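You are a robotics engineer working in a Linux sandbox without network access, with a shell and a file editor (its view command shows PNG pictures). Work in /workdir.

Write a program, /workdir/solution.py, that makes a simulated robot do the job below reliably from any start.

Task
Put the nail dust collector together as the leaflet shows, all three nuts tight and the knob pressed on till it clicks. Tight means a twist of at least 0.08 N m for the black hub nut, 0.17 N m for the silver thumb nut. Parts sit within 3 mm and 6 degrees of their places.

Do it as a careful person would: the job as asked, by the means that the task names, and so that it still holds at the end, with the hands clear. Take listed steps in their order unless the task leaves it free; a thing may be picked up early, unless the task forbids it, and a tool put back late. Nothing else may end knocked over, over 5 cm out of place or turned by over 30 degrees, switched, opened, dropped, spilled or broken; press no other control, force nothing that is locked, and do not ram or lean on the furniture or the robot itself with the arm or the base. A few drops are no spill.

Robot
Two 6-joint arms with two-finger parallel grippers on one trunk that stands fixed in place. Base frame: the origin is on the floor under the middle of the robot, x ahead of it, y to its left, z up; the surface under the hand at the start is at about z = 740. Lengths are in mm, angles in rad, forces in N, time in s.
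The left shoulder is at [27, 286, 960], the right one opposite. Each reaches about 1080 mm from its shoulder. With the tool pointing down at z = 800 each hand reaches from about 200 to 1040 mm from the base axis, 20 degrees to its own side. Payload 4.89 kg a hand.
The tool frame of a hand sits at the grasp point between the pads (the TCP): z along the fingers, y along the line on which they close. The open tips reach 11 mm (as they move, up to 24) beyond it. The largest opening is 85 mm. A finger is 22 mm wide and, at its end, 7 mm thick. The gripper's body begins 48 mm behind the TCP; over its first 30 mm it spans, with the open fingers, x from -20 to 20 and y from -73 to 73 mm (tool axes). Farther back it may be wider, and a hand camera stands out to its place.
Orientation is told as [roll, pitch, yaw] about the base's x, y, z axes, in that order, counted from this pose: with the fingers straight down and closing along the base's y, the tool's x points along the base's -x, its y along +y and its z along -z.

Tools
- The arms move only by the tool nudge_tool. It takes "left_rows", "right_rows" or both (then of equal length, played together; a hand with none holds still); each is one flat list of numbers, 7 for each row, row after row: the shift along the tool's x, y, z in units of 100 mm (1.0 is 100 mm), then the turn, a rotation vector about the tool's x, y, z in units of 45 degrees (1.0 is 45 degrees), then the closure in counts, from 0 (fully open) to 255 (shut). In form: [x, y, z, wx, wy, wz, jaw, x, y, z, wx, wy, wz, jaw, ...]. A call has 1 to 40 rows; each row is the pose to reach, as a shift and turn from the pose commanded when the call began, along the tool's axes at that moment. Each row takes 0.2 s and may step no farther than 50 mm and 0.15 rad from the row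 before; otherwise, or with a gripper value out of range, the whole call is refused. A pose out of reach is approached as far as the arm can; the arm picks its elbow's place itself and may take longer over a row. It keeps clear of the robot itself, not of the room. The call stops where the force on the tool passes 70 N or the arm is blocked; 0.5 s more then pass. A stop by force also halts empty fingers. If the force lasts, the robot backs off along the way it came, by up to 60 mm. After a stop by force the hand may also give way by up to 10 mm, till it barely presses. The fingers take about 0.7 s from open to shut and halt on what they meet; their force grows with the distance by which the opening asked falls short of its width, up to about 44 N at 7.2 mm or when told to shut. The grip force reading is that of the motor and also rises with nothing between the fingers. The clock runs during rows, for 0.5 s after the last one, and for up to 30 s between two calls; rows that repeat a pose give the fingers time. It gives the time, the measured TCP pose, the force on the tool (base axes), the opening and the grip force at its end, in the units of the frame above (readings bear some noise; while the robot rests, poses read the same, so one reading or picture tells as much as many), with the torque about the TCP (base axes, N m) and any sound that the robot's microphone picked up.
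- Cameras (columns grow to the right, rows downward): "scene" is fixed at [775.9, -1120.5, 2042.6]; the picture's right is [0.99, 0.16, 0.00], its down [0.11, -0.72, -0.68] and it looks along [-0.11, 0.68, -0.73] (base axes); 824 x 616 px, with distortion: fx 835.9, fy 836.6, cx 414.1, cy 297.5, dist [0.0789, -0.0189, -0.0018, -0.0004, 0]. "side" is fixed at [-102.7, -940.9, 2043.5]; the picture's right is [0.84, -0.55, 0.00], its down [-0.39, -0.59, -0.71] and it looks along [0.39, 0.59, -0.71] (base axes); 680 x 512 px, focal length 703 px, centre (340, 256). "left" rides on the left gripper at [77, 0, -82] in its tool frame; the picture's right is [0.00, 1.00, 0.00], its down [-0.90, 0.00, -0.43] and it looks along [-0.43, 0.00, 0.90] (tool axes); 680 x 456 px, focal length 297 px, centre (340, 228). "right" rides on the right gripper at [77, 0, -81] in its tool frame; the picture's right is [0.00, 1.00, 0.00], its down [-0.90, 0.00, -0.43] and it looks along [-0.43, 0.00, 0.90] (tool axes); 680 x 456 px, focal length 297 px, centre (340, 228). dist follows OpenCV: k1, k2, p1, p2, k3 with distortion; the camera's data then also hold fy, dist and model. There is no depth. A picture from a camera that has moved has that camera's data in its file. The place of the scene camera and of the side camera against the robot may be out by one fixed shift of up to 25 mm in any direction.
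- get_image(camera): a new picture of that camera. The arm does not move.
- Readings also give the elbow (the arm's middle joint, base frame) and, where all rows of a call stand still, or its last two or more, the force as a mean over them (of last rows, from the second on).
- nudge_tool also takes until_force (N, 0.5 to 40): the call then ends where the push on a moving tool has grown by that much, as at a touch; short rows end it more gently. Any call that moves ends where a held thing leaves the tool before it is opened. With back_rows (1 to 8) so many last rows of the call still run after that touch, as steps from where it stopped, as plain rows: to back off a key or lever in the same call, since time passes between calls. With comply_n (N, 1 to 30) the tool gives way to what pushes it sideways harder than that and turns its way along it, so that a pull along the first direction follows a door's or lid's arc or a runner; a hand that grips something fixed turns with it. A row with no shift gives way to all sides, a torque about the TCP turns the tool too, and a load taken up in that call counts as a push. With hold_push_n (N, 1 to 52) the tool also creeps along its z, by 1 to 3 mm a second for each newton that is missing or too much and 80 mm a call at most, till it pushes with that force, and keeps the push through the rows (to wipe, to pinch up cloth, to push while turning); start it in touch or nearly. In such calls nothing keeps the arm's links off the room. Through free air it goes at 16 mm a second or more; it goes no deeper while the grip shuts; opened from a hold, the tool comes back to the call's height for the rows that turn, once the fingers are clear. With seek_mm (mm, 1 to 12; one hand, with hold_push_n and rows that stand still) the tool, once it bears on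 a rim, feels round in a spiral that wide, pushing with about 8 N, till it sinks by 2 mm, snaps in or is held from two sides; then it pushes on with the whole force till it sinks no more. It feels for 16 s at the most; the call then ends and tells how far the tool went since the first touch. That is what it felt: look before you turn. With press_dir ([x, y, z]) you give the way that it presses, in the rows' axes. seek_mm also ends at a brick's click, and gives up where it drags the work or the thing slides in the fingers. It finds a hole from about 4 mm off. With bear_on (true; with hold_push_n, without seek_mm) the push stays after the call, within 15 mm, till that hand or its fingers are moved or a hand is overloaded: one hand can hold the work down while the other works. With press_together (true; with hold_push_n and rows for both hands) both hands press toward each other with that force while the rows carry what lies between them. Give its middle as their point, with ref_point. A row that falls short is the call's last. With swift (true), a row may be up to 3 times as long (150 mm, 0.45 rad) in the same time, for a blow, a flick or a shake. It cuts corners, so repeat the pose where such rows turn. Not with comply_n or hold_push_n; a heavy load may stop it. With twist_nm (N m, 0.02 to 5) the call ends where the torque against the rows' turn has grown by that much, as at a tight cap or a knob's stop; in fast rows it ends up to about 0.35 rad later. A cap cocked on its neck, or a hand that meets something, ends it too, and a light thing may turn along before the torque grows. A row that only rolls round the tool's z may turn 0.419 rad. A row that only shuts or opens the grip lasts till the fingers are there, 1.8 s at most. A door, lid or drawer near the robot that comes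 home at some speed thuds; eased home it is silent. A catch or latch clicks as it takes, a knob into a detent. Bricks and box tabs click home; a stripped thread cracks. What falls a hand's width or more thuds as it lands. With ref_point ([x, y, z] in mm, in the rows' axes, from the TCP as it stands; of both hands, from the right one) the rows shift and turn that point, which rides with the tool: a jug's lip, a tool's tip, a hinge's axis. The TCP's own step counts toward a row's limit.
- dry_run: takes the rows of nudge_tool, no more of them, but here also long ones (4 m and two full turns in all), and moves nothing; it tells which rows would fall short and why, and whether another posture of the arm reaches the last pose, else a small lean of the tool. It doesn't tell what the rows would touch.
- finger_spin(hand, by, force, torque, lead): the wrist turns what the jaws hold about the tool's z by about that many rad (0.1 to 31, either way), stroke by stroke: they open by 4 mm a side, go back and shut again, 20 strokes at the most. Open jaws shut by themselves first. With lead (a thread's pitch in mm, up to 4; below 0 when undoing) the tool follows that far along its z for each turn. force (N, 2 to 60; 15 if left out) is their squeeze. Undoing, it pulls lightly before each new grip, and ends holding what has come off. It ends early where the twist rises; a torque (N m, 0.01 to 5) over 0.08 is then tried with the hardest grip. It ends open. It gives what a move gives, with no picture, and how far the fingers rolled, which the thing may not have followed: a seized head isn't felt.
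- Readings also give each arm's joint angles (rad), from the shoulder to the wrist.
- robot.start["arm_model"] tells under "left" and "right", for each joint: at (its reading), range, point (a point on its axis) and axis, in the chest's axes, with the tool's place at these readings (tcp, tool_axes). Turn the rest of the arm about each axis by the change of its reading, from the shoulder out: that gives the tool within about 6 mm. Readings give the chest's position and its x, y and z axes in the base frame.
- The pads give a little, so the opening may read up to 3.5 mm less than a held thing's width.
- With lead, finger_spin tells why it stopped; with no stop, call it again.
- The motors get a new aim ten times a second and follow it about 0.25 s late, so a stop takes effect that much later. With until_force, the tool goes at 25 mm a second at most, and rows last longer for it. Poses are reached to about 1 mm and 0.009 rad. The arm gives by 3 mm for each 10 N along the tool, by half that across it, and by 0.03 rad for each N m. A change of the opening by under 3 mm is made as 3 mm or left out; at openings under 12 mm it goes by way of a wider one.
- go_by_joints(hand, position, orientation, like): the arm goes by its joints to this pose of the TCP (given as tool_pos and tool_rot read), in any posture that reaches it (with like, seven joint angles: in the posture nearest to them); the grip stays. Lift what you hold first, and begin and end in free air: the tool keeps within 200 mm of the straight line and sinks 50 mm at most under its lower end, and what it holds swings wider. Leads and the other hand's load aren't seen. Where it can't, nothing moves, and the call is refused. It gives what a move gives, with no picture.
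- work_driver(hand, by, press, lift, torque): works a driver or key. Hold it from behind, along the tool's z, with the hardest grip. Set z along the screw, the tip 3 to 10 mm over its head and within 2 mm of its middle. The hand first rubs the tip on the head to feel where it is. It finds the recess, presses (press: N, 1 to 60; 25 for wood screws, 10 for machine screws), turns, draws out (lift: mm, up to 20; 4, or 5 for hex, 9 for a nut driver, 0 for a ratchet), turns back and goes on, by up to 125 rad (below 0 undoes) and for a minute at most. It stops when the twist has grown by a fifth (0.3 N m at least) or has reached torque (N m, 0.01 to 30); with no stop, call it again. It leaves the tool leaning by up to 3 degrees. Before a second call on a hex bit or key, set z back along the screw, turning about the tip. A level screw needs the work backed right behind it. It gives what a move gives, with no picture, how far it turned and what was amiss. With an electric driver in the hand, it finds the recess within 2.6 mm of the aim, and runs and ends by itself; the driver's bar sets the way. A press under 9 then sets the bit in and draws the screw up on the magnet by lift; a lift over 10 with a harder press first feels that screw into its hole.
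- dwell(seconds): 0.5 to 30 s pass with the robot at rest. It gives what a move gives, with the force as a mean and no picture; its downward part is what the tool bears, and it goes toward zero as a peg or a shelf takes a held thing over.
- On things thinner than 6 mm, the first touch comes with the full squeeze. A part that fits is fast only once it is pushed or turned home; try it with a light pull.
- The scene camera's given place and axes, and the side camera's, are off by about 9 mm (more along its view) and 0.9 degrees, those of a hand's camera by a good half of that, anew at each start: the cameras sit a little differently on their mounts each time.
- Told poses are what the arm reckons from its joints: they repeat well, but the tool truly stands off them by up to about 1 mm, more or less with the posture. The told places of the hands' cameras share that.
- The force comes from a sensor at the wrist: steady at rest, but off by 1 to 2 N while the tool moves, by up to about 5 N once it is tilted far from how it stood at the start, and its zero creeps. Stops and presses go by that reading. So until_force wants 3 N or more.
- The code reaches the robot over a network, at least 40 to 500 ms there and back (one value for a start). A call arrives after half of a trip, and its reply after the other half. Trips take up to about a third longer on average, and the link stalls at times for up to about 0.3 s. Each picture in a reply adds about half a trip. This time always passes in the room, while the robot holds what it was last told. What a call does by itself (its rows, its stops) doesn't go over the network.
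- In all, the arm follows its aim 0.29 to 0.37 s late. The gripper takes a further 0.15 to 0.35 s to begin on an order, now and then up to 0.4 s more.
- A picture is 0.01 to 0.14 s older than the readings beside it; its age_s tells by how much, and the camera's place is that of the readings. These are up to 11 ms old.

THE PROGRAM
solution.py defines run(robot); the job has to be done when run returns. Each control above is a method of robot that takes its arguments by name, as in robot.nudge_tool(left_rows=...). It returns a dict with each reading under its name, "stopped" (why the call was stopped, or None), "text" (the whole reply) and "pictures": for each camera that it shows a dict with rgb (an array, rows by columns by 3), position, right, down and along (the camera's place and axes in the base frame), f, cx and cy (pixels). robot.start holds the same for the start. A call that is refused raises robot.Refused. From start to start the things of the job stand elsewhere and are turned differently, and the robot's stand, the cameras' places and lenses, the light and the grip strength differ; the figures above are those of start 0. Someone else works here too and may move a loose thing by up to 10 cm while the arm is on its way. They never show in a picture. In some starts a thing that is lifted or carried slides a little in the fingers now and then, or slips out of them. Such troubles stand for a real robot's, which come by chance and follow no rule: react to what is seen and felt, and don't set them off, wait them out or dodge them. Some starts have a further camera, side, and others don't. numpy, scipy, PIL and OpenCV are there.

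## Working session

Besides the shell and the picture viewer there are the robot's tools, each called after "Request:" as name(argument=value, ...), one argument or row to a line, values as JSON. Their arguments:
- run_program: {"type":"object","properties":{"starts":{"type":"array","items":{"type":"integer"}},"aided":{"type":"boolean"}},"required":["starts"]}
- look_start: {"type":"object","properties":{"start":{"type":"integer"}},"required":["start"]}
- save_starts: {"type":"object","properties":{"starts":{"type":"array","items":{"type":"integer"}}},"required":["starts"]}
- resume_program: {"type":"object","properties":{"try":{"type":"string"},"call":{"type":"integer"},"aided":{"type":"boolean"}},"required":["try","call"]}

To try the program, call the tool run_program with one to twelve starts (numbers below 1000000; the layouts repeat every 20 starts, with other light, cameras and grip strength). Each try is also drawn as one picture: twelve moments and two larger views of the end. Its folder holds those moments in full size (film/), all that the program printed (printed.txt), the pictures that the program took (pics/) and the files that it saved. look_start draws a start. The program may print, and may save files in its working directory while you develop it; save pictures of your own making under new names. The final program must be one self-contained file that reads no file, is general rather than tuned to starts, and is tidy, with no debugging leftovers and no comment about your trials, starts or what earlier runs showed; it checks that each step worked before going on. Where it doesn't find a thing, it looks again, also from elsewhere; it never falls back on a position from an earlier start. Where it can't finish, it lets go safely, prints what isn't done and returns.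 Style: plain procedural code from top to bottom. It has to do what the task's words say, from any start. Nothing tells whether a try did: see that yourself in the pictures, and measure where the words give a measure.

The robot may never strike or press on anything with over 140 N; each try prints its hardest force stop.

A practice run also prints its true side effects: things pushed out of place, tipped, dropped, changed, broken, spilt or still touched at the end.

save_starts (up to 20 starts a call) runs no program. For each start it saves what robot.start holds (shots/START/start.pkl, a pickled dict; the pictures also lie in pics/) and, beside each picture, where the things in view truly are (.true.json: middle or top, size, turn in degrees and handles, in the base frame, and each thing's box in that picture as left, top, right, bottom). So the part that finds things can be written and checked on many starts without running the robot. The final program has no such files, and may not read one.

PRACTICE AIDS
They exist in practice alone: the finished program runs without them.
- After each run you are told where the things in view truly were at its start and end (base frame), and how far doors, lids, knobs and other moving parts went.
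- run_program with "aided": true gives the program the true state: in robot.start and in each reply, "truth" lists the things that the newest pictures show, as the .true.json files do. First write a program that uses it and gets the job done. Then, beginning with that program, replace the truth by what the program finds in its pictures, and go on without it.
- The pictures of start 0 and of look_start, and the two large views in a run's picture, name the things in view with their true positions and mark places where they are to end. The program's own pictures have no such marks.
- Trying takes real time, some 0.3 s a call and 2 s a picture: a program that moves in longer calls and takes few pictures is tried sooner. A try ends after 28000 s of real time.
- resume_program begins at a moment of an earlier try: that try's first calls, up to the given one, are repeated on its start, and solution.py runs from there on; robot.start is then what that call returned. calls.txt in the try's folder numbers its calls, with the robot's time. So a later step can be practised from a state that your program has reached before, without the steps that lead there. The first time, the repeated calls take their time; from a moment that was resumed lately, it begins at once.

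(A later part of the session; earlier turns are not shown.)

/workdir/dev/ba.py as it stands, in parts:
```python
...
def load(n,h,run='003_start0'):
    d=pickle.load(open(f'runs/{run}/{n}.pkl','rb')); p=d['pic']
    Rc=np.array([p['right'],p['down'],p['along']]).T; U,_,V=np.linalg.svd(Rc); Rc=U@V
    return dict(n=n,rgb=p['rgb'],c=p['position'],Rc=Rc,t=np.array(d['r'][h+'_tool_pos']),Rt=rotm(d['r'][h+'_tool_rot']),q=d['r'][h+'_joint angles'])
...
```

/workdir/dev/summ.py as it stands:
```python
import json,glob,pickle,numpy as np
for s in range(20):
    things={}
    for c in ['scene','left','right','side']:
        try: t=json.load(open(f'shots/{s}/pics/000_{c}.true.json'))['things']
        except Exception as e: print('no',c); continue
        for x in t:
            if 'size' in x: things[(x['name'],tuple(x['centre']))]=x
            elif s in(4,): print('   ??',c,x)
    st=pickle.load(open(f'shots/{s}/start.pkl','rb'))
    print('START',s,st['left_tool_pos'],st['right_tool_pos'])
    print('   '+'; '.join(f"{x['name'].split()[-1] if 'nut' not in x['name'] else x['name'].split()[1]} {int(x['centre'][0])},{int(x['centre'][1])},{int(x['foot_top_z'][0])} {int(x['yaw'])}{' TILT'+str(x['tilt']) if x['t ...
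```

```bash
cd /workdir && cut -c1-330 runs/005_start2/printed.txt | head -60; cat runs/005_start2/calls.txt | cut -c1-200 | head -30
```

```text
can read workdir True /workdir/runs/005_start2 2
  #1 t1.9 nudge {'left_rows': '6r'} p[479.6 420.5 999.7] e[-0.4  0.5 -0.3] w[-3  0  0] F[-0.1, 0.0, 0.0] M[0.01, -0.01, 0.0] g85.0/0.2
  #2 t4.2 nudge {'right_rows': '8r'} p[602.6 104.8 897. ] e[-0.02 -0.01  0.49] w[-2  1  0] F[-0.8, 0.4, -0.1] M[-0.07, -0.1, -0.03] g85.0/0.1
  #3 look right tool [602.57 104.74 896.95] yaw 0.1 tilt 17.2
  #4 t7.3 nudge {'right_rows': '11r'} p[653.4 106.8 898.7] e[ 0.33 -0.26  0.02] w[-1  2 -3] F[-0.3, 0.0, 0.4] M[-0.02, -0.04, 0.0] g85.0/0.1
  #5 look right tool [653.02 106.1  898.77] yaw -68.8 tilt 5.7
  #6 t10.6 nudge {'right_rows': '13r'} p[681.4 113.  874.9] e[-1.87 -0.88  0.34] w[  6 -13 -52] F[0.8, -0.9, 0.9] M[0.14, 0.03, -0.03] g85.0/0.0 right hand out of reach, approached as far as the arm can: row 12 (row 12: joint 3 at its end (1 is at the shoulder); short by 2.0 mm and 0.052 rad)
  #7 look right tool [680.55 112.52 875.26] yaw 14.2 tilt 22.0
  #8 t13.9 nudge {'right_rows': '12r'} p[651.5 103.8 898.6] e[-2.75  1.38 -0.08] w[  3 -14 -56] F[0.5, 0.0, 0.1] M[0.0, 0.08, 0.0] g85.0/0.1
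  #9 look right tool [651.17 103.21 898.48] yaw 94.2 tilt 5.7
calib right [-0.    0.07  0.93 -0.47 -0.51  0.88] [645.78  78.11 740.98] yaw 163.6 tilt 0.0 0.9329127669334412 [-3.24 -0.39 -3.81] [ 0.41 -0.81 -3.05]
  #10 t18.1 nudge {'right_rows': '16r'} p[609.53 -70.11 818.38] e[-11.9    2.89  -1.13] w[  4 -14 -52] F[0.4, -1.2, 1.2] M[0.16, -0.01, -0.02] g85.0/0.1
  #11 look right tool [609.93 -70.04 818.5 ] yaw -3.0 tilt 16.4
  #12 t19.5 nudge {'right_rows': '3r'} p[583.23 -68.81 816.18] e[-11.77   4.19  -0.82] w[  7 -14 -56] F[0.7, 0.0, -0.2] M[0.02, 0.11, 0.0] g85.0/0.1
  #13 look right tool [583.42 -68.81 816.36] yaw -3.2 tilt 0.9
PART [594.96 -73.53 748.63] yaw -89.5 tilt 0.0 0.9221509695053101
  #14 t21.2 nudge {'right_rows': '1r'} p[583.43 -68.91 800.28] e[-11.53   4.62  -1.2 ] w[  7 -12 -55] F[-0.4, -0.5, 1.0] M[0.07, -0.04, 0.0] g51.1/0.1
  #15 t22.8 nudge {'right_rows': '4r'} p[583.93 -69.51 774.78] e[-11.03   4.02  -1.7 ] w[  7 -12 -55] F[0.1, -0.2, 0.9] M[0.02, 0.03, 0.0] g51.1/0.2
  #16 t24.7 nudge {'right_rows': '1r'} p[584.83 -68.71 775.08] e[-10.13   4.82  -1.4 ] w[  5 -12 -55] F[0.4, 0.1, 0.6] M[0.0, 0.07, 0.01] g40.2/43.2
  #17 t25.8 nudge {'right_rows': '2r'} p[584.13 -69.61 789.68] e[-10.83   3.92  -1.8 ] w[  7 -12 -55] F[0.6, 0.1, -0.9] M[-0.03, 0.11, -0.01] g40.2/43.2
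  #18 t26.9 nudge {'right_rows': '2r'} p[582.53 -69.11 878.98] e[-12.43   4.42  -1.02] w[  5 -12 -56] F[0.2, -0.1, -1.7] M[0.01, 0.05, -0.02] g40.2/42.5
  #19 look right tool [582.74 -69.05 879.16] yaw -2.7 tilt 0.8
HELD [-10.03  -4.47  26.56] -> [-10.45  -5.3   25.42] [-20.6  -47.65   4.49] 0.49277129769325256
  #20 t29.4 nudge {'right_rows': '8r'} p[635.13  87.09 795.98] e[-2.36  1.42 -0.46] w[  8 -11 -50] F[0.7, 1.0, 0.1] M[-0.15, 0.11, 0.0] g40.2/43.0
  #21 look right tool [635.3   87.02 796.13] yaw -22.4 tilt 1.5
HOUSING [645.8   78.56 741.47] yaw 163.7 tilt 0.1 0.620198667049408
  #22 t30.6 nudge {'right_rows': '2r'} p[635.33  87.19 784.88] e[-2.16  1.52  0.44] w[  8 -11 -50] F[0.2, 0.2, 0.1] M[-0.01, 0.06, 0.0] g40.2/43.0
  #23 look right tool [635.4   87.02 784.53] yaw -22.4 tilt 1.5
err [ 2.09 -1.35 -0.  ]
  #24 t32.5 nudge {'right_rows': '6r', 'until_force': 5} p[636.03  86.89 781.38] e[-3.56  2.57  7.44] w[  8 -11 -50] F[0.5, 0.3, 0.6] M[-0.07, 0.1, 0.0] g40.2/43.0 stopped in row 5 (right hand): the force on the tool changed by as much as was asked; the commanded pose now lies on the row's line, as far along as the tool got
LEFT 5.942577737397869 stopped in row 5 (right hand): the force on the tool changed by as much as was asked; the commanded pose now lies on the row's line, as far along as the tool got
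  #25 look right tool [636.3   86.69 781.35] yaw -22.4 tilt 1.5
  #26 t49.9 nudge {'right_rows': '3r', 'hold_push_n': 10, 'seek_mm': 4} p[627.93  87.79 781.08] e[-8.1  0.9 -0.3] w[-8  1 61] F[-1.6, 0.9, 7.2] M[-0.03, 0.29, -0.06] g40.2/43.3 the right tool went since the first touch: [-8.1, 0.9, -0.3]
LEFT 5.6425777373979145
  #27 look right tool [628.16  87.68 781.15] yaw -19.0 tilt 1.3
  #28 t51.8 nudge {'right_rows': '1r'} p[627.93  87.69 780.98] e[ 0.  -0.1 -0.1] w[ 2  2 -2] F[1.0, -0.5, 0.2] M[0.07, 0.14, 0.0] g47.2/0.1
  #29 t52.9 nudge {'right_rows': '2r'} p[628.63  86.79 797.98] e[ 0.7 -1.  -3.1] w[ 2  2 -2] F[0.1, 0.3, -0.8] M[-0.05, 0.01, -0.02] g47.2/0.1
  #30 t54.4 nudge {'right_rows': '4r'} p[628.33  86.79 848.08] e[ 0.4 -1.  -3. ] w[ 8 -5  8] F[-0.3, -0.3, 0.1] M[0.04, -0.03, -0.02] g85.0/0.0
  #31 look right tool [628.42  86.78 848.13] yaw -18.5 tilt 1.7
SEATED [1.03 0.57 7.41] yaw 89.6 tilt 0.3 0.4809735119342804
HOUSING [643.98  79.2  741.25] yaw 163.2 tilt 0.0 0.9215686321258545
  #32 t56.9 nudge {'right_rows': '8r'} p[ 727.73 -100.91  817.08] e[ 1.3  -0.91 -4.43] w[ 7 -1  5] F[1.0, -0.8, 0.8] M[0.12, 0.08, -0.02] g85.0/0.0
  #33 look right tool [ 728.16 -100.95  817.73] yaw 0.2 tilt 17.0
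  #34 t58.4 nudge {'right_rows': '3r'} p[ 701.23 -100.81  815.28] e[ 1.23 -0.81 -3.72] w[ 5 -7  5] F[0.6, -0.1, -0.1] M[0.03, 0.1, -0.01] g85.0/0.0
  #35 look right tool [ 701.24 -100.24  816.01] yaw 0.3 tilt 0.5
PART [ 700.06 -100.37  748.61] yaw -90.0 tilt 0.0 0.8851101994514465
  #36 t60.1 nudge {'right_rows': '1r'} p[ 701.63 -100.91  804.18] e[ 1.57 -0.54 -3.33] w[ 5 -3  5] F[0.0, 0.5, -0.2] M[-0.07, 0.02, -0.01] g39.4/0.1
  #37 t61.7 nudge {'right_rows': '4r'} p[ 701.73 -101.01  778.98] e[ 1.67 -0.64 -3.53] w[ 5 -3  5] F[0.1, -0.1, 0.0] M[0.02, 0.02, 0.0] g39.4/0.1
  #38 t63.2 nudge {'right_rows': '1r'} p[ 701.73 -101.21  779.68] e[ 1.67 -0.84 -2.83] w[ 5 -5  5] F[0.6, -0.7, 2.0] M[0.05, 0.04, -0.01] g30.0/42.7
  #39 t64.3 nudge {'right_rows': '2r'} p[ 701.03 -101.01  793.38] e[ 0.97 -0.64 -4.13] w[ 5 -3  5] F[0.5, 0.4, -0.3] M[-0.06, 0.08, -0.01] g30.0/42.6
  #40 t65.4 nudge {'right_rows': '2r'} p[ 700.73 -101.61  876.88] e[ 0.67 -1.24 -3.12] w[ 5 -3  5] F[0.1, 0.8, -0.2] M[-0.13, 0.02, -0.02] g30.0/43.0
  #41 look right tool [ 700.95 -101.52  877.12] yaw 0.3 tilt 0.4
HELD [ 1.82  0.7  31.07] -> [ 1.67  0.02 31.06] [ 3.06 13.8   0.05] 0.9090909361839294
  #42 t67.9 nudge {'right_rows': '8r'} p[648.13  76.79 832.18] e[ 0.67 -0.47 -3.87] w[ 2 -6  5] F[0.3, 0.4, 1.1] M[-0.06, 0.05, -0.01] g30.0/42.4
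  #43 look right tool [648.54  76.76 832.39] yaw 0.3 tilt 0.7
HOUSING [645.57  78.52 741.42] yaw 163.1 tilt 0.1 0.6562570929527283
  #44 t69.2 nudge {'right_rows': '2r'} p[648.13  76.69 826.18] e[ 0.67 -0.57  2.13] w[ 4 -4  5] F[-1.7, -1.0, 12.0] M[-0.07, 0.13, 0.02] g30.0/42.5
  #45 look right tool [648.71  76.46 826.27] yaw 0.3 tilt 0.7
err [-1.25  0.8  -0.  ]
  #46 t70.5 nudge {'right_rows': '16r', 'until_force': 5} p[648.13  76.69 826.18] e[ 1.92 -1.37 33.63] w[ 2 -6  5] F[0.2, 0.1, 2.6] M[0.0, 0.04, -0.02] g30.0/42.9 stopped in row 3 (right hand): the force on the tool changed by as much as was asked; the commanded pose now lies on the row's line, as far along as the tool got
1 1.9 s nudge_tool
2 4.2 s nudge_tool
3 4.3 s get_image
4 7.3 s nudge_tool
5 7.4 s get_image
6 10.6 s nudge_tool
7 10.7 s get_image
8 13.9 s nudge_tool
9 14.0 s get_image
10 18.1 s nudge_tool
11 18.2 s get_image
12 19.5 s nudge_tool
13 19.6 s get_image
14 21.2 s nudge_tool
15 22.8 s nudge_tool
16 24.7 s nudge_tool
17 25.8 s nudge_tool
18 26.9 s nudge_tool
19 27.0 s get_image
20 29.4 s nudge_tool
21 29.4 s get_image
22 30.6 s nudge_tool
23 30.7 s get_image
24 32.5 s nudge_tool
25 32.5 s get_image
26 49.9 s nudge_tool
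27 50.0 s get_image
28 51.8 s nudge_tool
29 52.9 s nudge_tool
30 54.4 s nudge_tool
```

```bash
cd /workdir && cut -c1-300 runs/005_start0/printed.txt; python3 dev/summ.py
```

```text
can read workdir True /workdir/runs/005_start0 2
  #1 t2.4 nudge {'left_rows': '7r'} p[ 479.6  420.2 1000.3] e[-0.4  0.2  0.3] w[-3 -2  0] F[0.1, -0.3, 0.2] M[0.04, 0.02, 0.0] g85.3/0.1
  #2 t5.4 nudge {'right_rows': '10r'} p[594.9  42.1 896.4] e[ 0.02  0.08 -0.11] w[-2  0 -3] F[0.1, -0.4, -0.4] M[0.07, -0.02, 0.05] g85.3/0.0
  #3 look right tool [595.75  42.65 896.5 ] yaw -0.2 tilt 17.3
  #4 t9.3 nudge {'right_rows': '11r'} p[645.7  44.1 898.8] e[ 0.38 -0.17  0.12] w[-3  3 -1] F[-0.2, 0.8, -0.7] M[-0.11, -0.02, 0.02] g85.3/0.1
  #5 look right tool [646.44  44.55 899.05] yaw -68.7 tilt 5.5
  #6 t13.7 nudge {'right_rows': '13r'} p[675.7  51.4 874.5] e[ 0.17  0.31 -0.06] w[ 4  4 -2] F[-0.2, 0.5, -0.2] M[-0.05, -0.03, 0.05] g85.3/0.0
  #7 look right tool [676.65  51.68 874.77] yaw 17.0 tilt 23.0
  #8 t17.8 nudge {'right_rows': '12r'} p[646.8  39.9 898.9] e[0.29 0.27 0.22] w[ 0  0 -2] F[-0.1, -0.4, -1.3] M[0.05, -0.03, 0.01] g85.3/0.1
  #9 look right tool [647.49  40.39 898.82] yaw 97.3 tilt 5.7
calib right [0.02 0.02 0.03 0.64 0.53 0.05] [674.17  44.98 740.29] yaw -83.9 tilt 0.0 0.9338521361351013 [-0.98  4.38 -5.42] [ 3.82  8.45 -5.74]
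  #10 t22.3 nudge {'right_rows': '13r'} p[ 550.84 -117.27  819.15] e[ 0.29 -0.27 -0.36] w[ 3 -1 -1] F[0.2, 0.1, 0.5] M[0.01, -0.01, 0.01] g85.3/0.1
  #11 look right tool [ 550.9  -117.08  819.64] yaw 27.0 tilt 17.0
  #12 t24.9 nudge {'right_rows': '3r'} p[ 527.14 -128.57  816.95] e[ 0.14  0.43 -0.05] w[ 3 -1  1] F[0.4, 0.3, 0.0] M[-0.02, 0.06, 0.01] g85.3/0.0
  #13 look right tool [ 527.39 -128.62  817.56] yaw 27.0 tilt 0.2
PART [ 527.96 -128.55  748.57] yaw -152.9 tilt 0.0 0.9566814303398132
  #14 t27.5 nudge {'right_rows': '1r'} p[ 528.04 -128.37  801.75] e[0.08 0.18 0.32] w[ 3 -1 -1] F[-0.1, -0.3, 0.3] M[0.06, -0.01, 0.02] g51.1/0.1
  #15 t29.3 nudge {'right_rows': '4r'} p[ 528.04 -128.37  776.45] e[0.08 0.18 0.02] w[ 3 -1 -1] F[0.7, -0.2, -0.4] M[0.04, 0.09, 0.02] g51.1/0.0
  #16 t31.7 nudge {'right_rows': '1r'} p[ 528.14 -128.27  776.55] e[0.18 0.28 0.12] w[ 3 -1 -1] F[0.7, 0.1, -0.1] M[0.02, 0.11, 0.02] g40.0/42.9
  #17 t33.2 nudge {'right_rows': '2r'} p[ 527.94 -128.37  791.55] e[-0.02  0.18  0.12] w[ 3 -1 -1] F[0.6, 0.0, -1.4] M[0.01, 0.06, -0.01] g40.0/43.3
  #18 t34.8 nudge {'right_rows': '2r'} p[ 527.94 -128.47  880.15] e[-0.02  0.08  0.15] w[ 3 -1 -1] F[0.3, 0.5, -2.0] M[-0.05, 0.03, 0.01] g40.0/42.8
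  #19 look right tool [ 528.43 -128.5   880.21] yaw 27.0 tilt 0.1
HELD [ 0.34 -0.22 27.98] -> [-0.02 -0.05 28.27] [ 3.46 -8.32  1.71] 0.9538461565971375
  #20 t38.6 nudge {'right_rows': '10r'} p[674.34  45.23 797.25] e[-0.08  0.04 -0.02] w[ 2 -2 -1] F[-0.1, 0.4, -1.6] M[-0.05, -0.04, 0.02] g40.0/43.1
  #21 look right tool [674.94  44.91 797.42] yaw 6.0 tilt 0.2
HOUSING [673.91  44.95 741.11] yaw -83.8 tilt 0.0 0.8247358202934265
  #22 t40.8 nudge {'right_rows': '2r'} p[674.74  45.33 785.15] e[ 0.32  0.14 -0.12] w[ 1  0 -1] F[0.7, -0.5, -0.6] M[0.08, 0.09, 0.03] g40.0/44.0
  #23 look right tool [674.92  45.09 785.41] yaw 6.0 tilt 0.2
err [-0.5  0.1 -0. ]
  #24 t44.2 nudge {'right_rows': '6r', 'until_force': 5} p[674.24  45.23 776.75] e[ 0.32 -0.07  1.98] w[ 1  0 -1] F[0.3, 0.4, 0.3] M[-0.08, 0.04, 0.02] g40.0/42.9 stopped in row 6 (right hand): the force on the tool changed by as much as was asked; the commanded pose now lies on the row's line, as f
LEFT 0.4791785271329445 stopped in row 6 (right hand): the force on the tool changed by as much as was asked; the commanded pose now lies on the row's line, as far along as the tool got
  #25 look right tool [674.69  44.95 777.08] yaw 6.0 tilt 0.2
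  #26 t46.6 nudge {'right_rows': '1r'} p[674.24  45.23 776.65] e[ 0.   0.  -0.1] w[0 0 0] F[0.6, 0.5, -0.1] M[-0.07, 0.07, 0.01] g47.2/0.0
  #27 t48.1 nudge {'right_rows': '2r'} p[674.14  45.43 796.65] e[-0.1  0.2 -0.1] w[0 0 0] F[0.3, 0.2, 0.1] M[-0.02, 0.02, -0.01] g47.2/0.1
  #28 t50.0 nudge {'right_rows': '4r'} p[674.14  45.23 846.75] e[-0.1  0.   0. ] w[0 0 0] F[0.6, 0.3, -0.9] M[-0.03, 0.08, -0.02] g85.3/0.0
  #29 look right tool [674.3   44.97 846.88] yaw 6.0 tilt 0.2
SEATED [ 0.2  -0.45  8.47] yaw -89.9 tilt 0.1 1.0
HOUSING [673.64  44.67 740.65] yaw -83.9 tilt 0.0 0.976331353187561
  #30 t53.3 nudge {'right_rows': '8r'} p[ 676.14 -149.67  822.05] e[-0.29  0.33  0.54] w[ 0 -3  3] F[0.1, 0.7, -0.2] M[-0.09, 0.02, 0.03] g85.3/0.0
  #31 look right tool [ 676.53 -150.17  821.66] yaw 0.2 tilt 16.9
  #32 t55.6 nudge {'right_rows': '3r'} p[ 650.24 -149.27  819.45] e[0.24 0.73 0.45] w[ 0 -2  2] F[0.3, -0.4, -0.7] M[0.08, 0.04, 0.0] g85.3/0.0
  #33 look right tool [ 650.69 -149.44  819.43] yaw 0.1 tilt 0.2
PART [ 651.4  -149.68  748.45] yaw -90.0 tilt 0.0 0.9196428656578064
  #34 t58.2 nudge {'right_rows': '1r'} p[ 651.04 -149.47  807.95] e[-0.36  0.21  0.6 ] w[-2  2  2] F[0.2, 0.5, -0.3] M[-0.06, 0.02, 0.01] g40.0/0.0
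  #35 t60.1 nudge {'right_rows': '4r'} p[ 651.44 -149.27  782.75] e[0.04 0.41 0.4 ] w[-2  2  2] F[0.2, 0.1, -0.5] M[0.01, 0.02, 0.02] g40.0/0.1
  #36 t62.0 nudge {'right_rows': '1r'} p[ 651.34 -149.27  782.85] e[-0.06  0.41  0.5 ] w[0 2 2] F[0.4, 0.1, -0.4] M[0.03, 0.04, 0.02] g29.9/44.0
  #37 t63.5 nudge {'right_rows': '2r'} p[ 651.24 -149.27  797.15] e[-0.16  0.41 -0.2 ] w[-2  2  2] F[0.6, -0.2, -1.0] M[0.06, 0.06, 0.0] g29.9/43.9
  #38 t65.0 nudge {'right_rows': '2r'} p[ 651.64 -149.47  880.25] e[0.24 0.21 0.25] w[-2  3  2] F[0.5, 0.4, -0.8] M[-0.04, 0.06, -0.01] g29.9/44.1
  #39 look right tool [ 651.94 -149.32  880.5 ] yaw 0.1 tilt 0.1
HELD [-0.12 -0.41 34.4 ] -> [ 0.07 -0.05 34.81] [ 6.03 16.13  0.01] 0.955100417137146
  #40 t68.3 nudge {'right_rows': '8r'} p[674.14  45.43 838.35] e[ 0.04  0.01 -0.34] w[1 0 2] F[-0.1, 0.1, 0.3] M[0.0, -0.02, 0.02] g29.9/43.8
  #41 look right tool [674.42  44.81 838.78] yaw 0.1 tilt 0.1
HOUSING [673.8   44.48 740.73] yaw -83.9 tilt 0.0 0.9189189076423645
  #42 t70.6 nudge {'right_rows': '2r'} p[673.94  45.33 826.55] e[-0.16 -0.09 -0.14] w[-1  0  2] F[0.4, -0.3, -0.5] M[0.06, 0.04, 0.02] g29.9/44.1
  #43 look right tool [674.25  45.03 826.81] yaw 0.1 tilt 0.1
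err [-0.15  0.39 -0.  ]
  #44 t75.9 nudge {'right_rows': '16r', 'until_force': 5} p[673.84  45.83 796.75] e[-0.11  0.03  1.56] w[-1  0  2] F[0.7, -0.6, 0.7] M[0.08, 0.07, 0.02] g29.9/43.8 stopped in row 16 (right hand): the force on the tool changed by as much as was asked; the commanded pose now lies on the row's line, as
LEFT 0.056518923159501355 stopped in row 16 (right hand): the force on the tool changed by as much as was asked; the commanded pose now lies on the row's line, as far along as the tool got
  #45 look right tool [674.14  45.65 797.  ] yaw 0.0 tilt 0.1
  #46 t78.2 nudge {'right_rows': '1r'} p[673.74  45.83 796.75] e[-0.1  0.   0. ] w[0 0 0] F[0.7, -0.5, 0.3] M[0.08, 0.1, 0.02] g37.4/0.1
  #47 t79.7 nudge {'right_rows': '2r'} p[673.74  45.93 817.35] e[-0.1  0.1  0.6] w[2 0 0] F[0.2, -0.1, -0.6] M[0.02, 0.02, 0.0] g37.4/0.1
  #48 t82.4 nudge {'right_rows': '4r'} p[673.54  45.93 867.25] e[-0.3  0.1  0.5] w[ 2 -2  0] F[-0.3, -0.2, -0.5] M[0.04, -0.04, 0.0] g85.3/0.1
  #49 look right tool [673.91  45.68 867.46] yaw 0.1 tilt 0.1
SEATED [-0.76 -0.44 21.16] yaw -6.3 tilt 0.5 0.8392857313156128
HOUSING [673.82  44.64 740.49] yaw -83.9 tilt 0.0 0.9726775884628296
  #50 t86.3 nudge {'right_rows': '10r'} p[ 553.94 -232.67  818.25] e[-0.49  0.33 -0.26] w[-2  0  1] F[-0.2, 0.0, 0.5] M[0.01, -0.05, 0.02] g85.3/0.1
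  #51 look right tool [ 554.38 -232.88  818.79] yaw 0.0 tilt 17.1
  #52 t88.8 nudge {'right_rows': '3r'} p[ 527.54 -232.77  815.95] e[-0.46  0.23 -0.05] w[-3  2  0] F[0.6, 0.4, -0.8] M[-0.03, 0.08, 0.01] g85.3/0.0
  #53 look right tool [ 527.92 -232.69  815.98] yaw -0.1 tilt 0.3
PART [ 529.15 -232.62  748.77] yaw 29.0 tilt 0.0 0.8658536672592163
  #54 t91.4 nudge {'right_rows': '1r'} p[ 528.94 -232.57  802.75] e[-0.21  0.05  0.57] w[-2 -5  0] F[0.4, 0.8, -0.3] M[-0.1, 0.06, 0.0] g33.8/0.0
  #55 t93.3 nudge {'right_rows': '4r'} p[ 528.94 -232.37  777.45] e[-0.21  0.25  0.27] w[-2 -5  0] F[0.0, -0.1, -0.7] M[0.03, 0.0, 0.02] g33.8/0.0
  #56 t95.0 nudge {'right_rows': '1r'} p[ 528.94 -232.37  777.55] e[-0.21  0.25  0.37] w[-2 -5  0] F[0.0, -0.2, -0.8] M[0.05, 0.0, 0.01] g22.0/43.7
  #57 t96.6 nudge {'right_rows': '2r'} p[ 529.04 -232.47  792.55] e[-0.11  0.15  0.37] w[-2 -5  0] F[0.3, 0.6, -0.5] M[-0.07, 0.04, -0.01] g22.0/43.6
  #58 t98.1 nudge {'right_rows': '2r'} p[ 528.54 -232.37  879.95] e[-0.61  0.25 -0.05] w[-2 -5  0] F[-0.3, 0.4, -0.7] M[-0.05, -0.03, -0.01] g22.0/43.8
  #59 look right tool [ 529.02 -232.61  880.75] yaw -0.1 tilt 0.4
HELD [-0.07 -0.19 28.79] -> [-0.25  0.05 29.5 ] [ 1.07 17.42 -0.04] 0.9649122953414917
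  #60 t101.8 nudge {'right_rows': '10r'} p[673.54  45.33 833.15] e[-0.4   0.07  0.08] w[1 0 0] F[0.3, 0.1, 0.2] M[0.0, 0.05, 0.02] g22.0/43.7
  #61 look right tool [673.89  45.08 833.52] yaw -0.1 tilt 0.4
HOUSING [673.71  44.85 740.88] yaw -83.9 tilt 0.0 0.9720279574394226
  #62 t104.0 nudge {'right_rows': '2r'} p[673.54  45.23 821.15] e[-0.4  -0.03  0.08] w[1 0 0] F[-0.3, 0.4, 0.1] M[-0.04, -0.04, 0.02] g22.0/43.9
  #63 look right tool [674.    45.1  821.33] yaw -0.1 tilt 0.4
err [-0.06  0.16 -0.  ]
  #64 t106.6 nudge {'right_rows': '4r', 'until_force': 5} p[673.54  45.23 813.95] e[-0.34 -0.2   0.38] w[1 0 0] F[-0.1, 0.4, -0.8] M[-0.05, -0.01, 0.02] g22.0/43.7
LEFT -1.1249750234577505 None
  #65 look right tool [674.01  44.99 813.84] yaw -0.1 tilt 0.4
  #66 t125.1 nudge {'right_rows': '3r', 'hold_push_n': 10.1, 'seek_mm': 4} p[673.14  46.33 813.25] e[-0.74  0.9  -0.32] w[ 4 -2 -7] F[0.9, 2.3, 7.8] M[-0.01, 0.07, 0.01] g22.0/43.9 the right tool went since the first touch: [-0.5, 0.9, -0.3]
LEFT -1.8249750234576823
  #67 look right tool [673.54  45.64 813.66] yaw -0.5 tilt 0.5
  #68 t177.5 finge {'hand': 'right', 'by': 12.6, 'lead': 1.0, 'torque': 0.11} p[673.74  46.83 812.95] e[ 0.6  0.5 -0.3] w[-12   6 -30] F[0.2, -0.7, -0.8] M[0.12, 0.03, 0.02] g32.8/0.0 fingers rolled: 12.601 strokes: 6
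clock: 177.5
left_tool_pos: [479.4, 420.0, 1000.4]
left_tool_rot: [0.0, 0.0, 0.0]
left_ft_force: [-0.2, 0.2, 0.5]
left_mean force: [-0.1, 0.28, 0.53]
left_wrist_torque: [-0.02, -0.03, -0.01]
left_finger_gap: 85.3
left_finger_force: 0.0
left_joint angles: [-0.325, -0.166, 0.0, 2.093, 1.927, 1.571, -0.325]
left_elbow: [-4.1, 391.0, 1378.9]
right_tool_pos: [673.1, 46.3, 812.9]
right_tool_rot: [-0.01, -0.001, -0.037]
right_ft_force: [0.2, -0.7, -0.8]
right_mean force: [0.12, -0.43, -0.85]
right_wrist_torque: [0.12, 0.03, 0.02]
right_finger_gap: 32.8
right_finger_force: 0.0
right_joint angles: [0.478, 0.84, 0.0, 1.234, 2.068, 1.581, 0.515]
right_elbow: [337.9, -268.2, 1244.1]
chest position: [0.1, 0.0, 960.1]
chest axes: [[1.0, 0.0, 0.0], [0.0, 1.0, 0.0], [0.0, 0.0, 1.0]]
fingers rolled: 12.601
strokes: 6
  #69 look right tool [674.06  46.69 812.8 ] yaw -2.1 tilt 0.7
NUT [-0.55  0.11 42.15] yaw 112.9 tilt 3.8 0.7156704664230347
real 584.5841617584229
START 0 [589.1, 152.8, 1085.9] [574.4, -322.4, 1024.4]
   hub 528,-233,748 29; housing 646,42,740 -84; leaflet 924,179,740 -91; motor 527,-129,748 -153; wheel 650,-150,748 -90; grille 566,333,748 -92; board 630,-185,740 -90; board 644,331,740 -92; filter 722,328,748 -92; thumb 617,-274,748 148; thumb 653,-354,740 109; knob 561,-282,748 -86; pad 733,-165,748 -90
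START 1 [513.5, 224.8, 1033.4] [554.8, -332.8, 1059.9]
   hub 660,-170,748 80; housing 726,46,740 -88; motor 645,-123,748 -90; wheel 750,-150,748 -90; grille 625,328,748 -30; board 730,-185,740 -90; board 759,298,740 -90; filter 840,360,748 -96; thumb 700,-266,748 75; thumb 748,-347,740 -94; knob 643,-303,740 42; pad 833,-165,748 -90
START 2 [530.3, 182.2, 1089.2] [529.7, -183.3, 999.8]
   hub 612,-124,748 -29; housing 654,105,740 163; motor 595,-73,748 -90; wheel 700,-100,748 -90; grille 632,345,748 -90; board 680,-135,740 -90; board 710,345,740 -90; filter 788,345,748 -90; thumb 671,-188,748 48; thumb 711,-303,740 159; knob 582,-186,748 -166; pad 783,-115,748 -90
START 3 [645.3, 152.2, 1042.1] [474.0, -298.7, 1100.6]
   hub 595,-240,748 90; housing 670,-4,740 4; leaflet 983,1,740 -90; motor 597,-184,748 101; wheel 700,-200,748 -90; grille 623,286,748 -100; board 680,-235,740 -90; board 709,268,740 -89; filter 787,269,748 -89; thumb 660,-327,748 -141; thumb 697,-387,740 -138; knob 582,-285,748 96; pad 783,-215,748 -90
   ?? scene {'name': 'purple towel', 'centre': [768.0, 664.0, 763.0], 'corners': [[697.0, 743.0, 744.0], [719.0, 586.0, 761.0], [879.0, 607.0, 743.0], [824.0, 752.0, 771.0]], 'top_z': 808.0, 'own_corners': [[690.0, 728.0, 743.0], [762.0, 611.0, 742.0], [879.0, 607.0, 743.0], [734.0, 746.0, 751.0]], 'lies_open': 0.25, 'box': [549, 83, 644, 162]}
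   ?? left {'name': 'purple towel', 'centre': [768.0, 664.0, 763.0], 'corners': [[697.0, 743.0, 744.0], [719.0, 586.0, 761.0], [879.0, 607.0, 743.0], [824.0, 752.0, 771.0]], 'top_z': 808.0, 'own_corners': [[690.0, 728.0, 743.0], [762.0, 611.0, 742.0], [879.0, 607.0, 743.0], [734.0, 746.0, 751.0]], 'lies_open': 0.25, 'box': [491, 230, 653, 330]}
   ?? right {'name': 'purple towel', 'centre': [768.0, 664.0, 763.0], 'corners': [[697.0, 743.0, 744.0], [719.0, 586.0, 761.0], [879.0, 607.0, 743.0], [824.0, 752.0, 771.0]], 'top_z': 808.0, 'own_corners': [[690.0, 728.0, 743.0], [762.0, 611.0, 742.0], [879.0, 607.0, 743.0], [734.0, 746.0, 751.0]], 'lies_open': 0.25}
   ?? side {'name': 'purple towel', 'centre': [768.0, 664.0, 763.0], 'corners': [[697.0, 743.0, 744.0], [719.0, 586.0, 761.0], [879.0, 607.0, 743.0], [824.0, 752.0, 771.0]], 'top_z': 808.0, 'own_corners': [[690.0, 728.0, 743.0], [762.0, 611.0, 742.0], [879.0, 607.0, 743.0], [734.0, 746.0, 751.0]], 'lies_open': 0.25, 'box': [238, 112, 314, 161]}
START 4 [589.2, 370.8, 1007.8] [540.6, -149.0, 1084.0]
   hub 625,-151,748 -158; housing 699,156,740 -101; motor 617,-80,748 -58; wheel 750,-50,748 -90; grille 632,408,748 -134; board 730,-85,740 -90; board 760,395,740 -90; filter 838,395,748 -90; thumb 722,-170,748 -43; thumb 799,-168,748 11; knob 633,-205,740 66; pad 871,-75,740 -113 TILT9
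START 5 [547.6, 118.8, 1071.3] [657.7, -399.0, 1032.2]
   hub 547,-304,737 -5 TILT90; housing 631,61,740 -11; motor 522,-117,748 -90; wheel 650,-150,748 -90; grille 519,325,748 -39; board 630,-185,740 -90; board 656,304,740 -91; filter 734,302,748 -91; thumb 605,-253,748 90; thumb 737,-345,740 -127; knob 615,-299,739 77 TILT26; pad 733,-165,748 -90
START 6 [557.2, 61.6, 1026.9] [613.7, -338.8, 1034.1]
   hub 620,-306,748 -135; housing 694,-40,740 -85; motor 645,-223,748 -90; wheel 732,-247,748 -177; grille 648,168,748 178; board 730,-285,740 -90; board 749,203,740 -88; filter 827,205,748 -88; thumb 705,-353,748 90; thumb 778,-357,748 57; knob 645,-353,748 90; pad 835,-224,748 -86
START 7 [541.8, 361.7, 1023.2] [653.6, -218.7, 1051.9]
   hub 597,-107,748 101; housing 737,172,740 -86; motor 577,-53,748 -57; wheel 692,-48,748 -79; grille 569,433,748 165; board 679,-86,740 -79; board 698,400,740 -87; filter 776,404,748 -87; thumb 668,-158,748 101; thumb 741,-169,748 112; knob 574,-203,748 104; pad 803,-164,748 82
START 8 [530.4, 181.1, 1076.2] [609.5, -326.9, 1088.5]
   hub 634,-307,734 -156 TILT51; housing 645,61,740 177; motor 653,-179,748 175; wheel 751,-158,748 -89; grille 621,319,748 -81; board 731,-193,740 -89; board 760,295,740 -90; filter 841,314,748 83; thumb 707,-262,748 91; thumb 840,-273,748 137; knob 618,-243,748 -118; pad 874,-153,740 -63 TILT8
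START 9 [545.1, 130.2, 1022.0] [536.1, -275.9, 1047.9]
   hub 595,-240,748 90; housing 684,-1,740 101; motor 611,-170,748 -96; wheel 700,-200,748 -90; grille 599,293,748 -115; board 680,-235,740 -90; board 708,258,740 -91; filter 786,257,748 -91; thumb 681,-291,748 96; thumb 782,-316,748 -149; knob 602,-324,748 76; pad 783,-215,748 -90
START 10 [595.6, 175.0, 1002.4] [661.4, -233.6, 1050.0]
   hub 567,-213,748 57; housing 652,67,740 -91; leaflet 985,119,740 -89; motor 595,-123,748 -90; wheel 700,-150,748 -90; grille 599,324,748 116; board 680,-185,740 -90; board 710,295,740 -90; filter 788,295,748 -90; thumb 655,-253,748 90; thumb 753,-242,748 -120; knob 616,-171,748 -88; pad 823,-120,740 62 TILT8
START 11 [545.1, 130.2, 1064.3] [658.8, -392.9, 1088.3]
   hub 614,-303,737 -6 TILT90; housing 599,38,740 -94; motor 545,-123,748 -90; wheel 650,-150,748 -90; grille 517,298,748 88; board 630,-185,740 -90; board 652,276,740 -89; filter 730,277,748 -89; thumb 600,-243,748 44; thumb 693,-272,748 43; knob 536,-186,748 -91; pad 733,-165,748 -90
START 12 [586.5, 202.4, 1084.8] [671.3, -402.9, 1031.6]
   hub 648,-208,748 166; housing 691,55,740 107; motor 645,-123,748 -90; wheel 750,-150,748 -90; grille 672,341,748 89; board 730,-185,740 -90; board 756,323,740 -89; filter 861,381,748 177; thumb 703,-229,748 90; thumb 778,-337,740 -80; knob 645,-253,748 90; pad 833,-165,748 -90
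START 13 [637.7, 222.8, 1044.8] [624.6, -291.0, 1059.5]
   hub 533,-177,748 124; housing 539,51,740 86; leaflet 931,55,740 -91; motor 545,-123,748 -90; wheel 650,-150,748 -90; grille 568,301,748 -85; board 630,-185,740 -90; board 645,308,740 -85; filter 723,314,748 -85; thumb 605,-253,748 90; thumb 699,-279,748 171; knob 529,-286,748 -151; pad 733,-165,748 -90
START 14 [586.8, 221.4, 1026.8] [536.3, -161.9, 1081.5]
   hub 545,-140,748 90; housing 599,96,740 -86; leaflet 930,105,740 -90; motor 545,-73,748 -90; wheel 650,-100,748 -90; grille 535,445,748 8; board 630,-135,740 -90; board 658,363,740 -90; filter 736,363,748 -90; thumb 616,-217,748 -18; thumb 720,-229,748 -161; knob 545,-203,748 90; pad 733,-115,748 -90
START 15 [542.2, 142.9, 1097.8] [643.0, -426.1, 1080.1]
   hub 552,-302,740 -76; housing 647,47,740 -81; motor 545,-123,748 -90; wheel 650,-150,748 -90; grille 520,322,748 -60; board 630,-185,740 -90; board 660,295,740 -90; filter 738,295,748 -90; thumb 605,-253,748 90; thumb 654,-332,740 -135; knob 543,-184,748 24; pad 765,-144,740 -103 TILT14
START 16 [551.9, 242.0, 1037.4] [541.0, -144.7, 1001.0]
   hub 545,-90,748 90; housing 648,151,740 81; leaflet 938,171,740 -90; motor 545,-23,748 -90; wheel 650,-50,748 -90; grille 516,447,748 -89; board 630,-85,740 -90; board 660,395,740 -90; filter 738,395,748 -90; thumb 618,-137,748 -85; thumb 691,-206,740 167; knob 623,-186,748 -64; pad 754,-90,748 70
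START 17 [508.3, 236.6, 1061.7] [551.2, -302.2, 1051.1]
   hub 528,-303,740 -169; housing 618,73,740 -88; motor 539,-132,748 0; wheel 639,-112,748 10; grille 524,291,748 90; board 630,-185,740 -90; board 654,299,740 -93; filter 713,305,748 63; thumb 574,-253,748 15; thumb 743,-253,748 -171; knob 544,-194,748 -83; pad 775,-154,740 92 TILT14
START 18 [612.7, 107.8, 1020.2] [695.0, -344.8, 1006.3]
   hub 615,-286,748 128; housing 734,-2,740 -81; leaflet 981,-72,740 -91; motor 645,-173,748 -90; wheel 750,-200,748 -90; grille 627,300,748 -78; board 730,-235,740 -90; board 752,294,740 -91; filter 830,293,748 -91; thumb 722,-325,748 68; thumb 743,-384,740 -129; knob 626,-350,738 118 TILT23; pad 833,-215,748 -90
START 19 [602.2, 229.6, 1000.4] [661.8, -411.3, 1013.7]
   hub 595,-240,748 90; housing 627,-5,740 99; motor 595,-173,748 -90; wheel 700,-200,748 -90; grille 616,279,748 97; board 680,-235,740 -90; board 698,246,740 -91; filter 776,245,748 -91; thumb 655,-303,748 90; thumb 762,-325,748 109; knob 574,-349,739 169 TILT26; pad 783,-215,748 -90
```

View /workdir/start0/pics/000_scene.png

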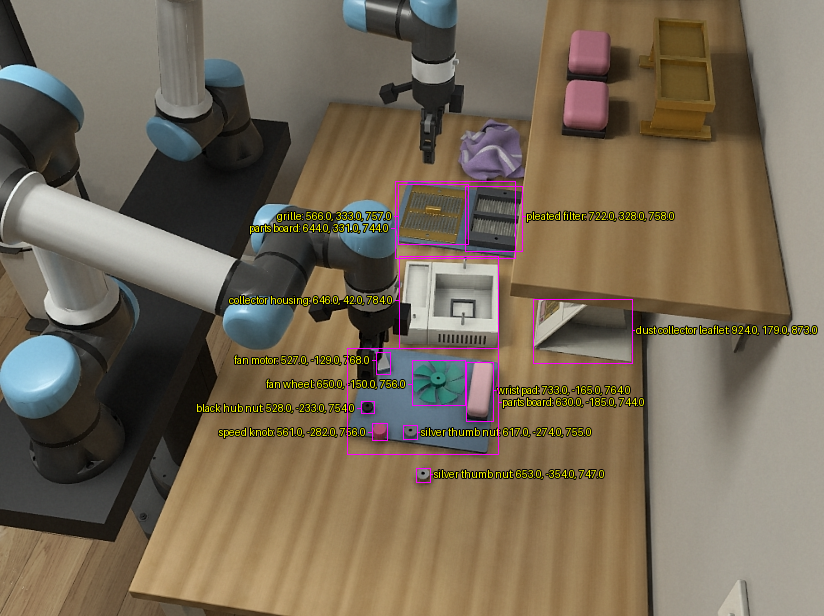

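```bash
cd /workdir && python3 -c "
import pickle,numpy as np
for s in (0,2):
    st=pickle.load(open(f'shots/{s}/start.pkl','rb'))
    for h in ('right','left'):
        m=st['arm_model'][h]
        print(s,h)
        for k,v in m.items():
            if k=='joints':
                for j in v: print('   ',j)
            else: print(k,v)
    print({k:v for k,v in st.items() if k.startswith('chest')})
L=pickle.load(open('runs/005_start2/log.pkl','rb'))
for n,c,a,r in L[:6]:
    print(n,c,r['right_joint angles'],r['right_tool_pos'],r['right_tool_rot'],r['stopped'],[k for k in r if not k.startswith(('left','right'))])
"

```

```text
0 right
at [-0.07086, 0.07557, 0.0, 1.79909, 1.87501, 1.57097, -0.07103]
range [[-2.96706, 2.96706], [-1.65806, 1.95477], [0.0, 0.0], [0.03491, 2.86234], [-1.15192, 4.76475], [-2.96706, 2.96706], [-3.05433, 3.05433]]
point [[60.0, -420.0, 0.0], [69.8, -282.3, 0.0], [69.8, -282.3, 0.0], [92.5, -415.3, 423.8], [465.6, -441.8, 306.5], [474.6, -315.1, 306.5], [574.4, -322.2, 206.5]]
axis [[0.0, 0.0, 1.0], [0.0709, 0.9975, 0.0], [0.0, 0.0, 0.0], [0.0709, 0.9975, 0.0], [-0.0709, -0.9975, 0.0], [-0.9975, 0.0709, -0.0004], [0.0003, -0.0002, -1.0]]
slides [False, False, False, False, False, False, False]
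tcp [574.4, -322.3, 64.5]
tool_axes [[-1.0, -0.0001, -0.0003], [-0.0001, 1.0, -0.0002], [0.0003, -0.0002, -1.0]]
0 left
at [0.23946, 0.20892, 0.0, 1.4837, 1.69262, 1.57045, 0.23963]
range [[-2.96706, 2.96706], [-1.65806, 1.95477], [0.0, 0.0], [0.03491, 2.86234], [-1.15192, 4.76475], [-2.96706, 2.96706], [-3.05433, 3.05433]]
point [[60.0, 420.0, 0.0], [27.3, 285.9, 0.0], [27.3, 285.9, 0.0], [144.0, 392.3, 415.8], [522.0, 300.0, 368.2], [491.8, 176.6, 368.2], [589.0, 152.9, 268.2]]
axis [[0.0, 0.0, -1.0], [0.2372, 0.9715, 0.0], [0.0, 0.0, 0.0], [0.2372, 0.9715, 0.0], [-0.2372, -0.9715, 0.0], [0.9715, -0.2372, 0.0001], [0.0, 0.0003, 1.0]]
slides [False, False, False, False, False, False, False]
tcp [589.0, 152.8, 126.1]
tool_axes [[-1.0, -0.0002, 0.0], [-0.0002, 1.0, -0.0003], [0.0, -0.0003, -1.0]]
{'chest position': [0.1, 0.0, 960.1], 'chest axes': [[1.0, 0.0, 0.0], [0.0, 1.0, 0.0], [0.0, 0.0, 1.0]]}
2 right
at [0.20926, 0.10158, 0.0, 1.83713, 1.93854, 1.5708, 0.20857]
range [[-2.96706, 2.96706], [-1.65806, 1.95477], [0.0, 0.0], [0.03491, 2.86234], [-1.15192, 4.76475], [-2.96706, 2.96706], [-3.05433, 3.05433]]
point [[60.0, -420.0, 0.0], [31.3, -285.0, 0.0], [31.3, -285.0, 0.0], [100.7, -404.2, 422.8], [458.5, -328.2, 281.8], [432.1, -204.0, 281.8], [529.9, -183.2, 181.8]]
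axis [[0.0, 0.0, 1.0], [-0.2077, 0.9782, 0.0], [0.0, 0.0, 0.0], [-0.2077, 0.9782, 0.0], [0.2077, -0.9782, 0.0], [-0.9782, -0.2077, 0.0002], [-0.0002, 0.0, -1.0]]
slides [False, False, False, False, False, False, False]
tcp [529.9, -183.2, 39.7]
tool_axes [[-1.0, -0.0006, 0.0002], [-0.0006, 1.0, 0.0], [-0.0002, 0.0, -1.0]]
2 left
at [0.21136, 0.05009, 0.0, 1.65667, 1.70658, 1.5708, 0.21136]
range [[-2.96706, 2.96706], [-1.65806, 1.95477], [0.0, 0.0], [0.03491, 2.86234], [-1.15192, 4.76475], [-2.96706, 2.96706], [-3.05433, 3.05433]]
point [[60.0, 420.0, 0.0], [31.1, 285.1, 0.0], [31.1, 285.1, 0.0], [79.3, 408.7, 424.5], [459.1, 327.3, 371.4], [432.4, 203.1, 371.4], [530.2, 182.1, 271.4]]
axis [[0.0, 0.0, -1.0], [0.2097, 0.9778, 0.0], [0.0, 0.0, 0.0], [0.2097, 0.9778, 0.0], [-0.2097, -0.9778, 0.0], [0.9778, -0.2097, 0.0], [0.0, 0.0, 1.0]]
slides [False, False, False, False, False, False, False]
tcp [530.2, 182.1, 129.3]
tool_axes [[-1.0, -0.0002, 0.0], [-0.0002, 1.0, 0.0], [0.0, 0.0, -1.0]]
{'chest position': [-0.0, 0.0, 960.0], 'chest axes': [[1.0, 0.0, 0.0], [0.0, 1.0, 0.0], [0.0, 0.0, 1.0]]}
1 nudge_tool [0.209, 0.101, 0.0, 1.838, 1.939, 1.571, 0.208] [529.7, -183.3, 999.8] [0.0, 0.0, 0.0] None ['stopped', 'text', 'clock', 'chest position', 'chest axes', 'truth']
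2 nudge_tool [0.649, 0.646, 0.0, 1.447, 2.332, 1.751, 0.625] [602.6, 104.8, 897.0] [-0.002, -0.299, 0.001] None ['stopped', 'text', 'clock', 'chest position', 'chest axes', 'truth']
4 nudge_tool [0.525, 0.789, 0.0, 1.096, 1.899, 1.471, 1.728] [653.4, 106.8, 898.7] [-0.002, 0.1, -1.203] None ['stopped', 'text', 'clock', 'chest position', 'chest axes', 'truth']
6 nudge_tool [0.515, 1.321, 0.0, 0.068, 1.018, 1.47, 0.246] [681.4, 113.0, 874.9] [0.003, 0.386, 0.249] None ['stopped', 'text', 'clock', 'chest position', 'chest axes', 'truth']
8 nudge_tool [0.583, 0.827, 0.0, 1.014, 1.805, 1.663, -1.059] [651.5, 103.8, 898.6] [-0.014, 0.098, 1.643] None ['stopped', 'text', 'clock', 'chest position', 'chest axes', 'truth']
10 nudge_tool [0.319, 0.688, 0.0, 1.456, 1.876, 1.463, 0.356] [610.0, -69.6, 817.5] [0.005, 0.286, -0.051] None ['stopped', 'text', 'clock', 'chest position', 'chest axes', 'truth']
```

```bash
cd /workdir && ls runs/003_start0 runs/002_start0 runs/002_start0/pics | head -100; cat dev/lib0.py; python3 -c "
import json
print(json.dumps(json.load(open('shots/5/pics/000_right.true.json')),indent=0)[:2500].replace('\n',' '))"
```

```text
runs/002_start0:
calls.txt
film
film.png
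l0.pkl
l0.png
l1.pkl
l1.png
l2.pkl
l2.png
l3.pkl
l3.png
l4.pkl
l4.png
leaf0.pkl
leaf0.png
leaf1.pkl
leaf1.png
leaf2.pkl
leaf2.png
leaf3.pkl
leaf3.png
leaf4.pkl
leaf4.png
leaf5.pkl
leaf5.png
leaf6.pkl
leaf6.png
pics
printed.txt
r0.pkl
r0.png
r1.pkl
r1.png
r2.pkl
r2.png
r3.pkl
r3.png
r4.pkl
r4.png
r5.pkl
r5.png
r6.pkl
r6.png
r7.pkl
r7.png
r8.pkl
r8.png
solution.py

runs/002_start0/pics:
000_left.json
000_left.png
000_right.json
000_right.png
000_scene.json
000_scene.png
000_side.json
000_side.png
002_left.json
002_left.png
004_left.json
004_left.png
007_left.json
007_left.png
009_left.json
009_left.png
012_left.json
012_left.png
014_left.json
014_left.png
017_left.json
017_left.png
019_left.json
019_left.png
023_left.json
023_left.png
026_left.json
026_left.png
028_left.json
028_left.png
031_left.json
031_left.png
033_left.json
033_left.png
037_right.json
037_right.png
040_right.json
040_right.png
042_right.json
042_right.png
045_right.json
045_right.png
047_right.json
047_right.png
050_right.json
050_right.png
052_right.json
052_right.png
055_right.json
import numpy as np, cv2, pickle, time
from scipy.spatial.transform import Rotation as Rot
R0=np.diag([-1.,1.,-1.])
class S: pass
def rotm(rpy): return Rot.from_euler('xyz',rpy).as_matrix()@R0
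def down(yaw,pitch=0,roll=0): return rotm([roll,pitch,yaw])
def pose(h): return np.array(S.r[h+'_tool_pos'],float), rotm(S.r[h+'_tool_rot'])
def init(robot):
    S.robot=robot; S.r=robot.start; S.jaw={'left':0,'right':0}; S.n=0
def call(name,**k):
    S.r=getattr(S.robot,name)(**k); return S.r
def move(h,p,R=None,jaw=None,step=40,astep=0.14,hold=0,**k):
    p0,Ra=pose(h)
    if R is None: R=Ra
    if jaw is not None: S.jaw[h]=jaw
    d=Ra.T@(np.array(p,float)-p0); w=Rot.from_matrix(Ra.T@R).as_rotvec()
    n=int(max(1,np.ceil(np.linalg.norm(d)/step),np.ceil(np.linalg.norm(w)/astep)))
    rows=[]
    for i in list(range(1,n+1))+[n]*hold:
        rows+=list(d*i/n/100)+list(w*i/n/(np.pi/4))+[S.jaw[h]]
    return call('nudge_tool',**{h+'_rows':[float(x) for x in rows]},**k)
def snap(h,name):
    r=S.robot.get_image(camera=h); p=r['pictures'][h]
    pickle.dump({'pic':p,'truth':r.get('truth'),'r':{k:v for k,v in S.r.items() if k not in('pictures','truth')}},open(name+'.pkl','wb'))
    cv2.imwrite(name+'.png',p['rgb'][:,:,::-1]); return p
CAM=np.array([77.,0,-82]); CAL=np.array([-0.431,0,0.902])
def look(h,target,dist,yaw=0,pitch=0):
    R=down(yaw,pitch); p=np.array(target,float)-R@CAL*dist-R@CAM
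    return move(h,p,R)
{ "time_s": 0.0, "things": [ { "name": "collector housing", "centre": [ 631.0, 61.0, 784.0 ], "size": [ 188.0, 196.0, 88.0 ], "yaw": -11.0, "tilt": 0, "foot_top_z": [ 740.0, 828.0 ], "box": [ 604, 59, 680, 209 ] }, { "name": "fan motor", "centre": [ 522.0, -117.0, 768.0 ], "size": [ 40.0, 40.0, 41.0 ], "yaw": -90.0, "tilt": 0, "foot_top_z": [ 748.0, 789.0 ], "box": [ 588, 0, 652, 42 ] }, { "name": "fan wheel", "centre": [ 650.0, -150.0, 756.0 ], "size": [ 103.0, 104.0, 16.0 ], "yaw": -90.0, "tilt": 0, "foot_top_z": [ 748.0, 764.0 ], "box": [ 501, 99, 593, 187 ] }, { "name": "pleated filter", "centre": [ 734.0, 302.0, 758.0 ], "size": [ 184.0, 134.0, 20.0 ], "yaw": -91.0, "tilt": 0, "foot_top_z": [ 748.0, 768.0 ] }, { "name": "grille", "centre": [ 519.0, 325.0, 757.0 ], "size": [ 184.0, 134.0, 18.0 ], "yaw": -39.0, "tilt": 0, "foot_top_z": [ 748.0, 766.0 ] }, { "name": "wrist pad", "centre": [ 733.0, -165.0, 764.0 ], "size": [ 119.0, 39.0, 33.0 ], "yaw": -90.0, "tilt": 0, "foot_top_z": [ 748.0, 781.0 ], "box": [ 468, 195, 575, 229 ] }, { "name": "black hub nut", "centre": [ 547.0, -304.0, 751.0 ], "size": [ 22.0, 22.0, 13.0 ], "yaw": -5.0, "tilt": 90, "foot_top_z": [ 737.0, 764.0 ], "box": [ 422, 34, 439, 58 ] }, { "name": "silver thumb nut", "centre": [ 605.0, -253.0, 755.0 ], "size": [ 25.0, 25.0, 14.0 ], "yaw": 90.0, "tilt": 0, "foot_top_z": [ 748.0, 762.0 ], "box": [ 458, 94, 483, 118 ] }, { "name": "silver thumb nut", "centre": [ 737.0, -345.0, 747.0 ], "size": [ 25.0, 25.0, 14.0 ], "yaw": -127.0, "tilt": 0, "foot_top_z": [ 740.0, 754.0 ], "box": [ 371, 201, 390, 220 ] }, { "name": "speed knob", "centre": [ 615.0, -299.0, 753.0 ], "size": [ 26.0, 26.0, 17.0 ], "yaw": 77.0, "tilt": 26, "foot_top_z": [ 739.0, 768.0 ], "box": [ 415, 103, 441, 128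 ] }, { "name": "parts board", "centre": [ 630.0, -185.0, 744.0 ], "size": [ 210.0, 260.0, 8.0 ], "yaw": -90.0, "tilt": 0, "foot_top_z": [ 740.0, 748.0 ], "box": [ 419, 0, 655, 226 ] }, { "name": "parts board", "centre": [ 656.0, 304.0, 744.0 ], "size": [ 210.0, 320.0, 8.0 ], "yaw": -91.0, "tilt": 0, "foot_top_z": [ 740.0, 748.0 ] } ] }
```

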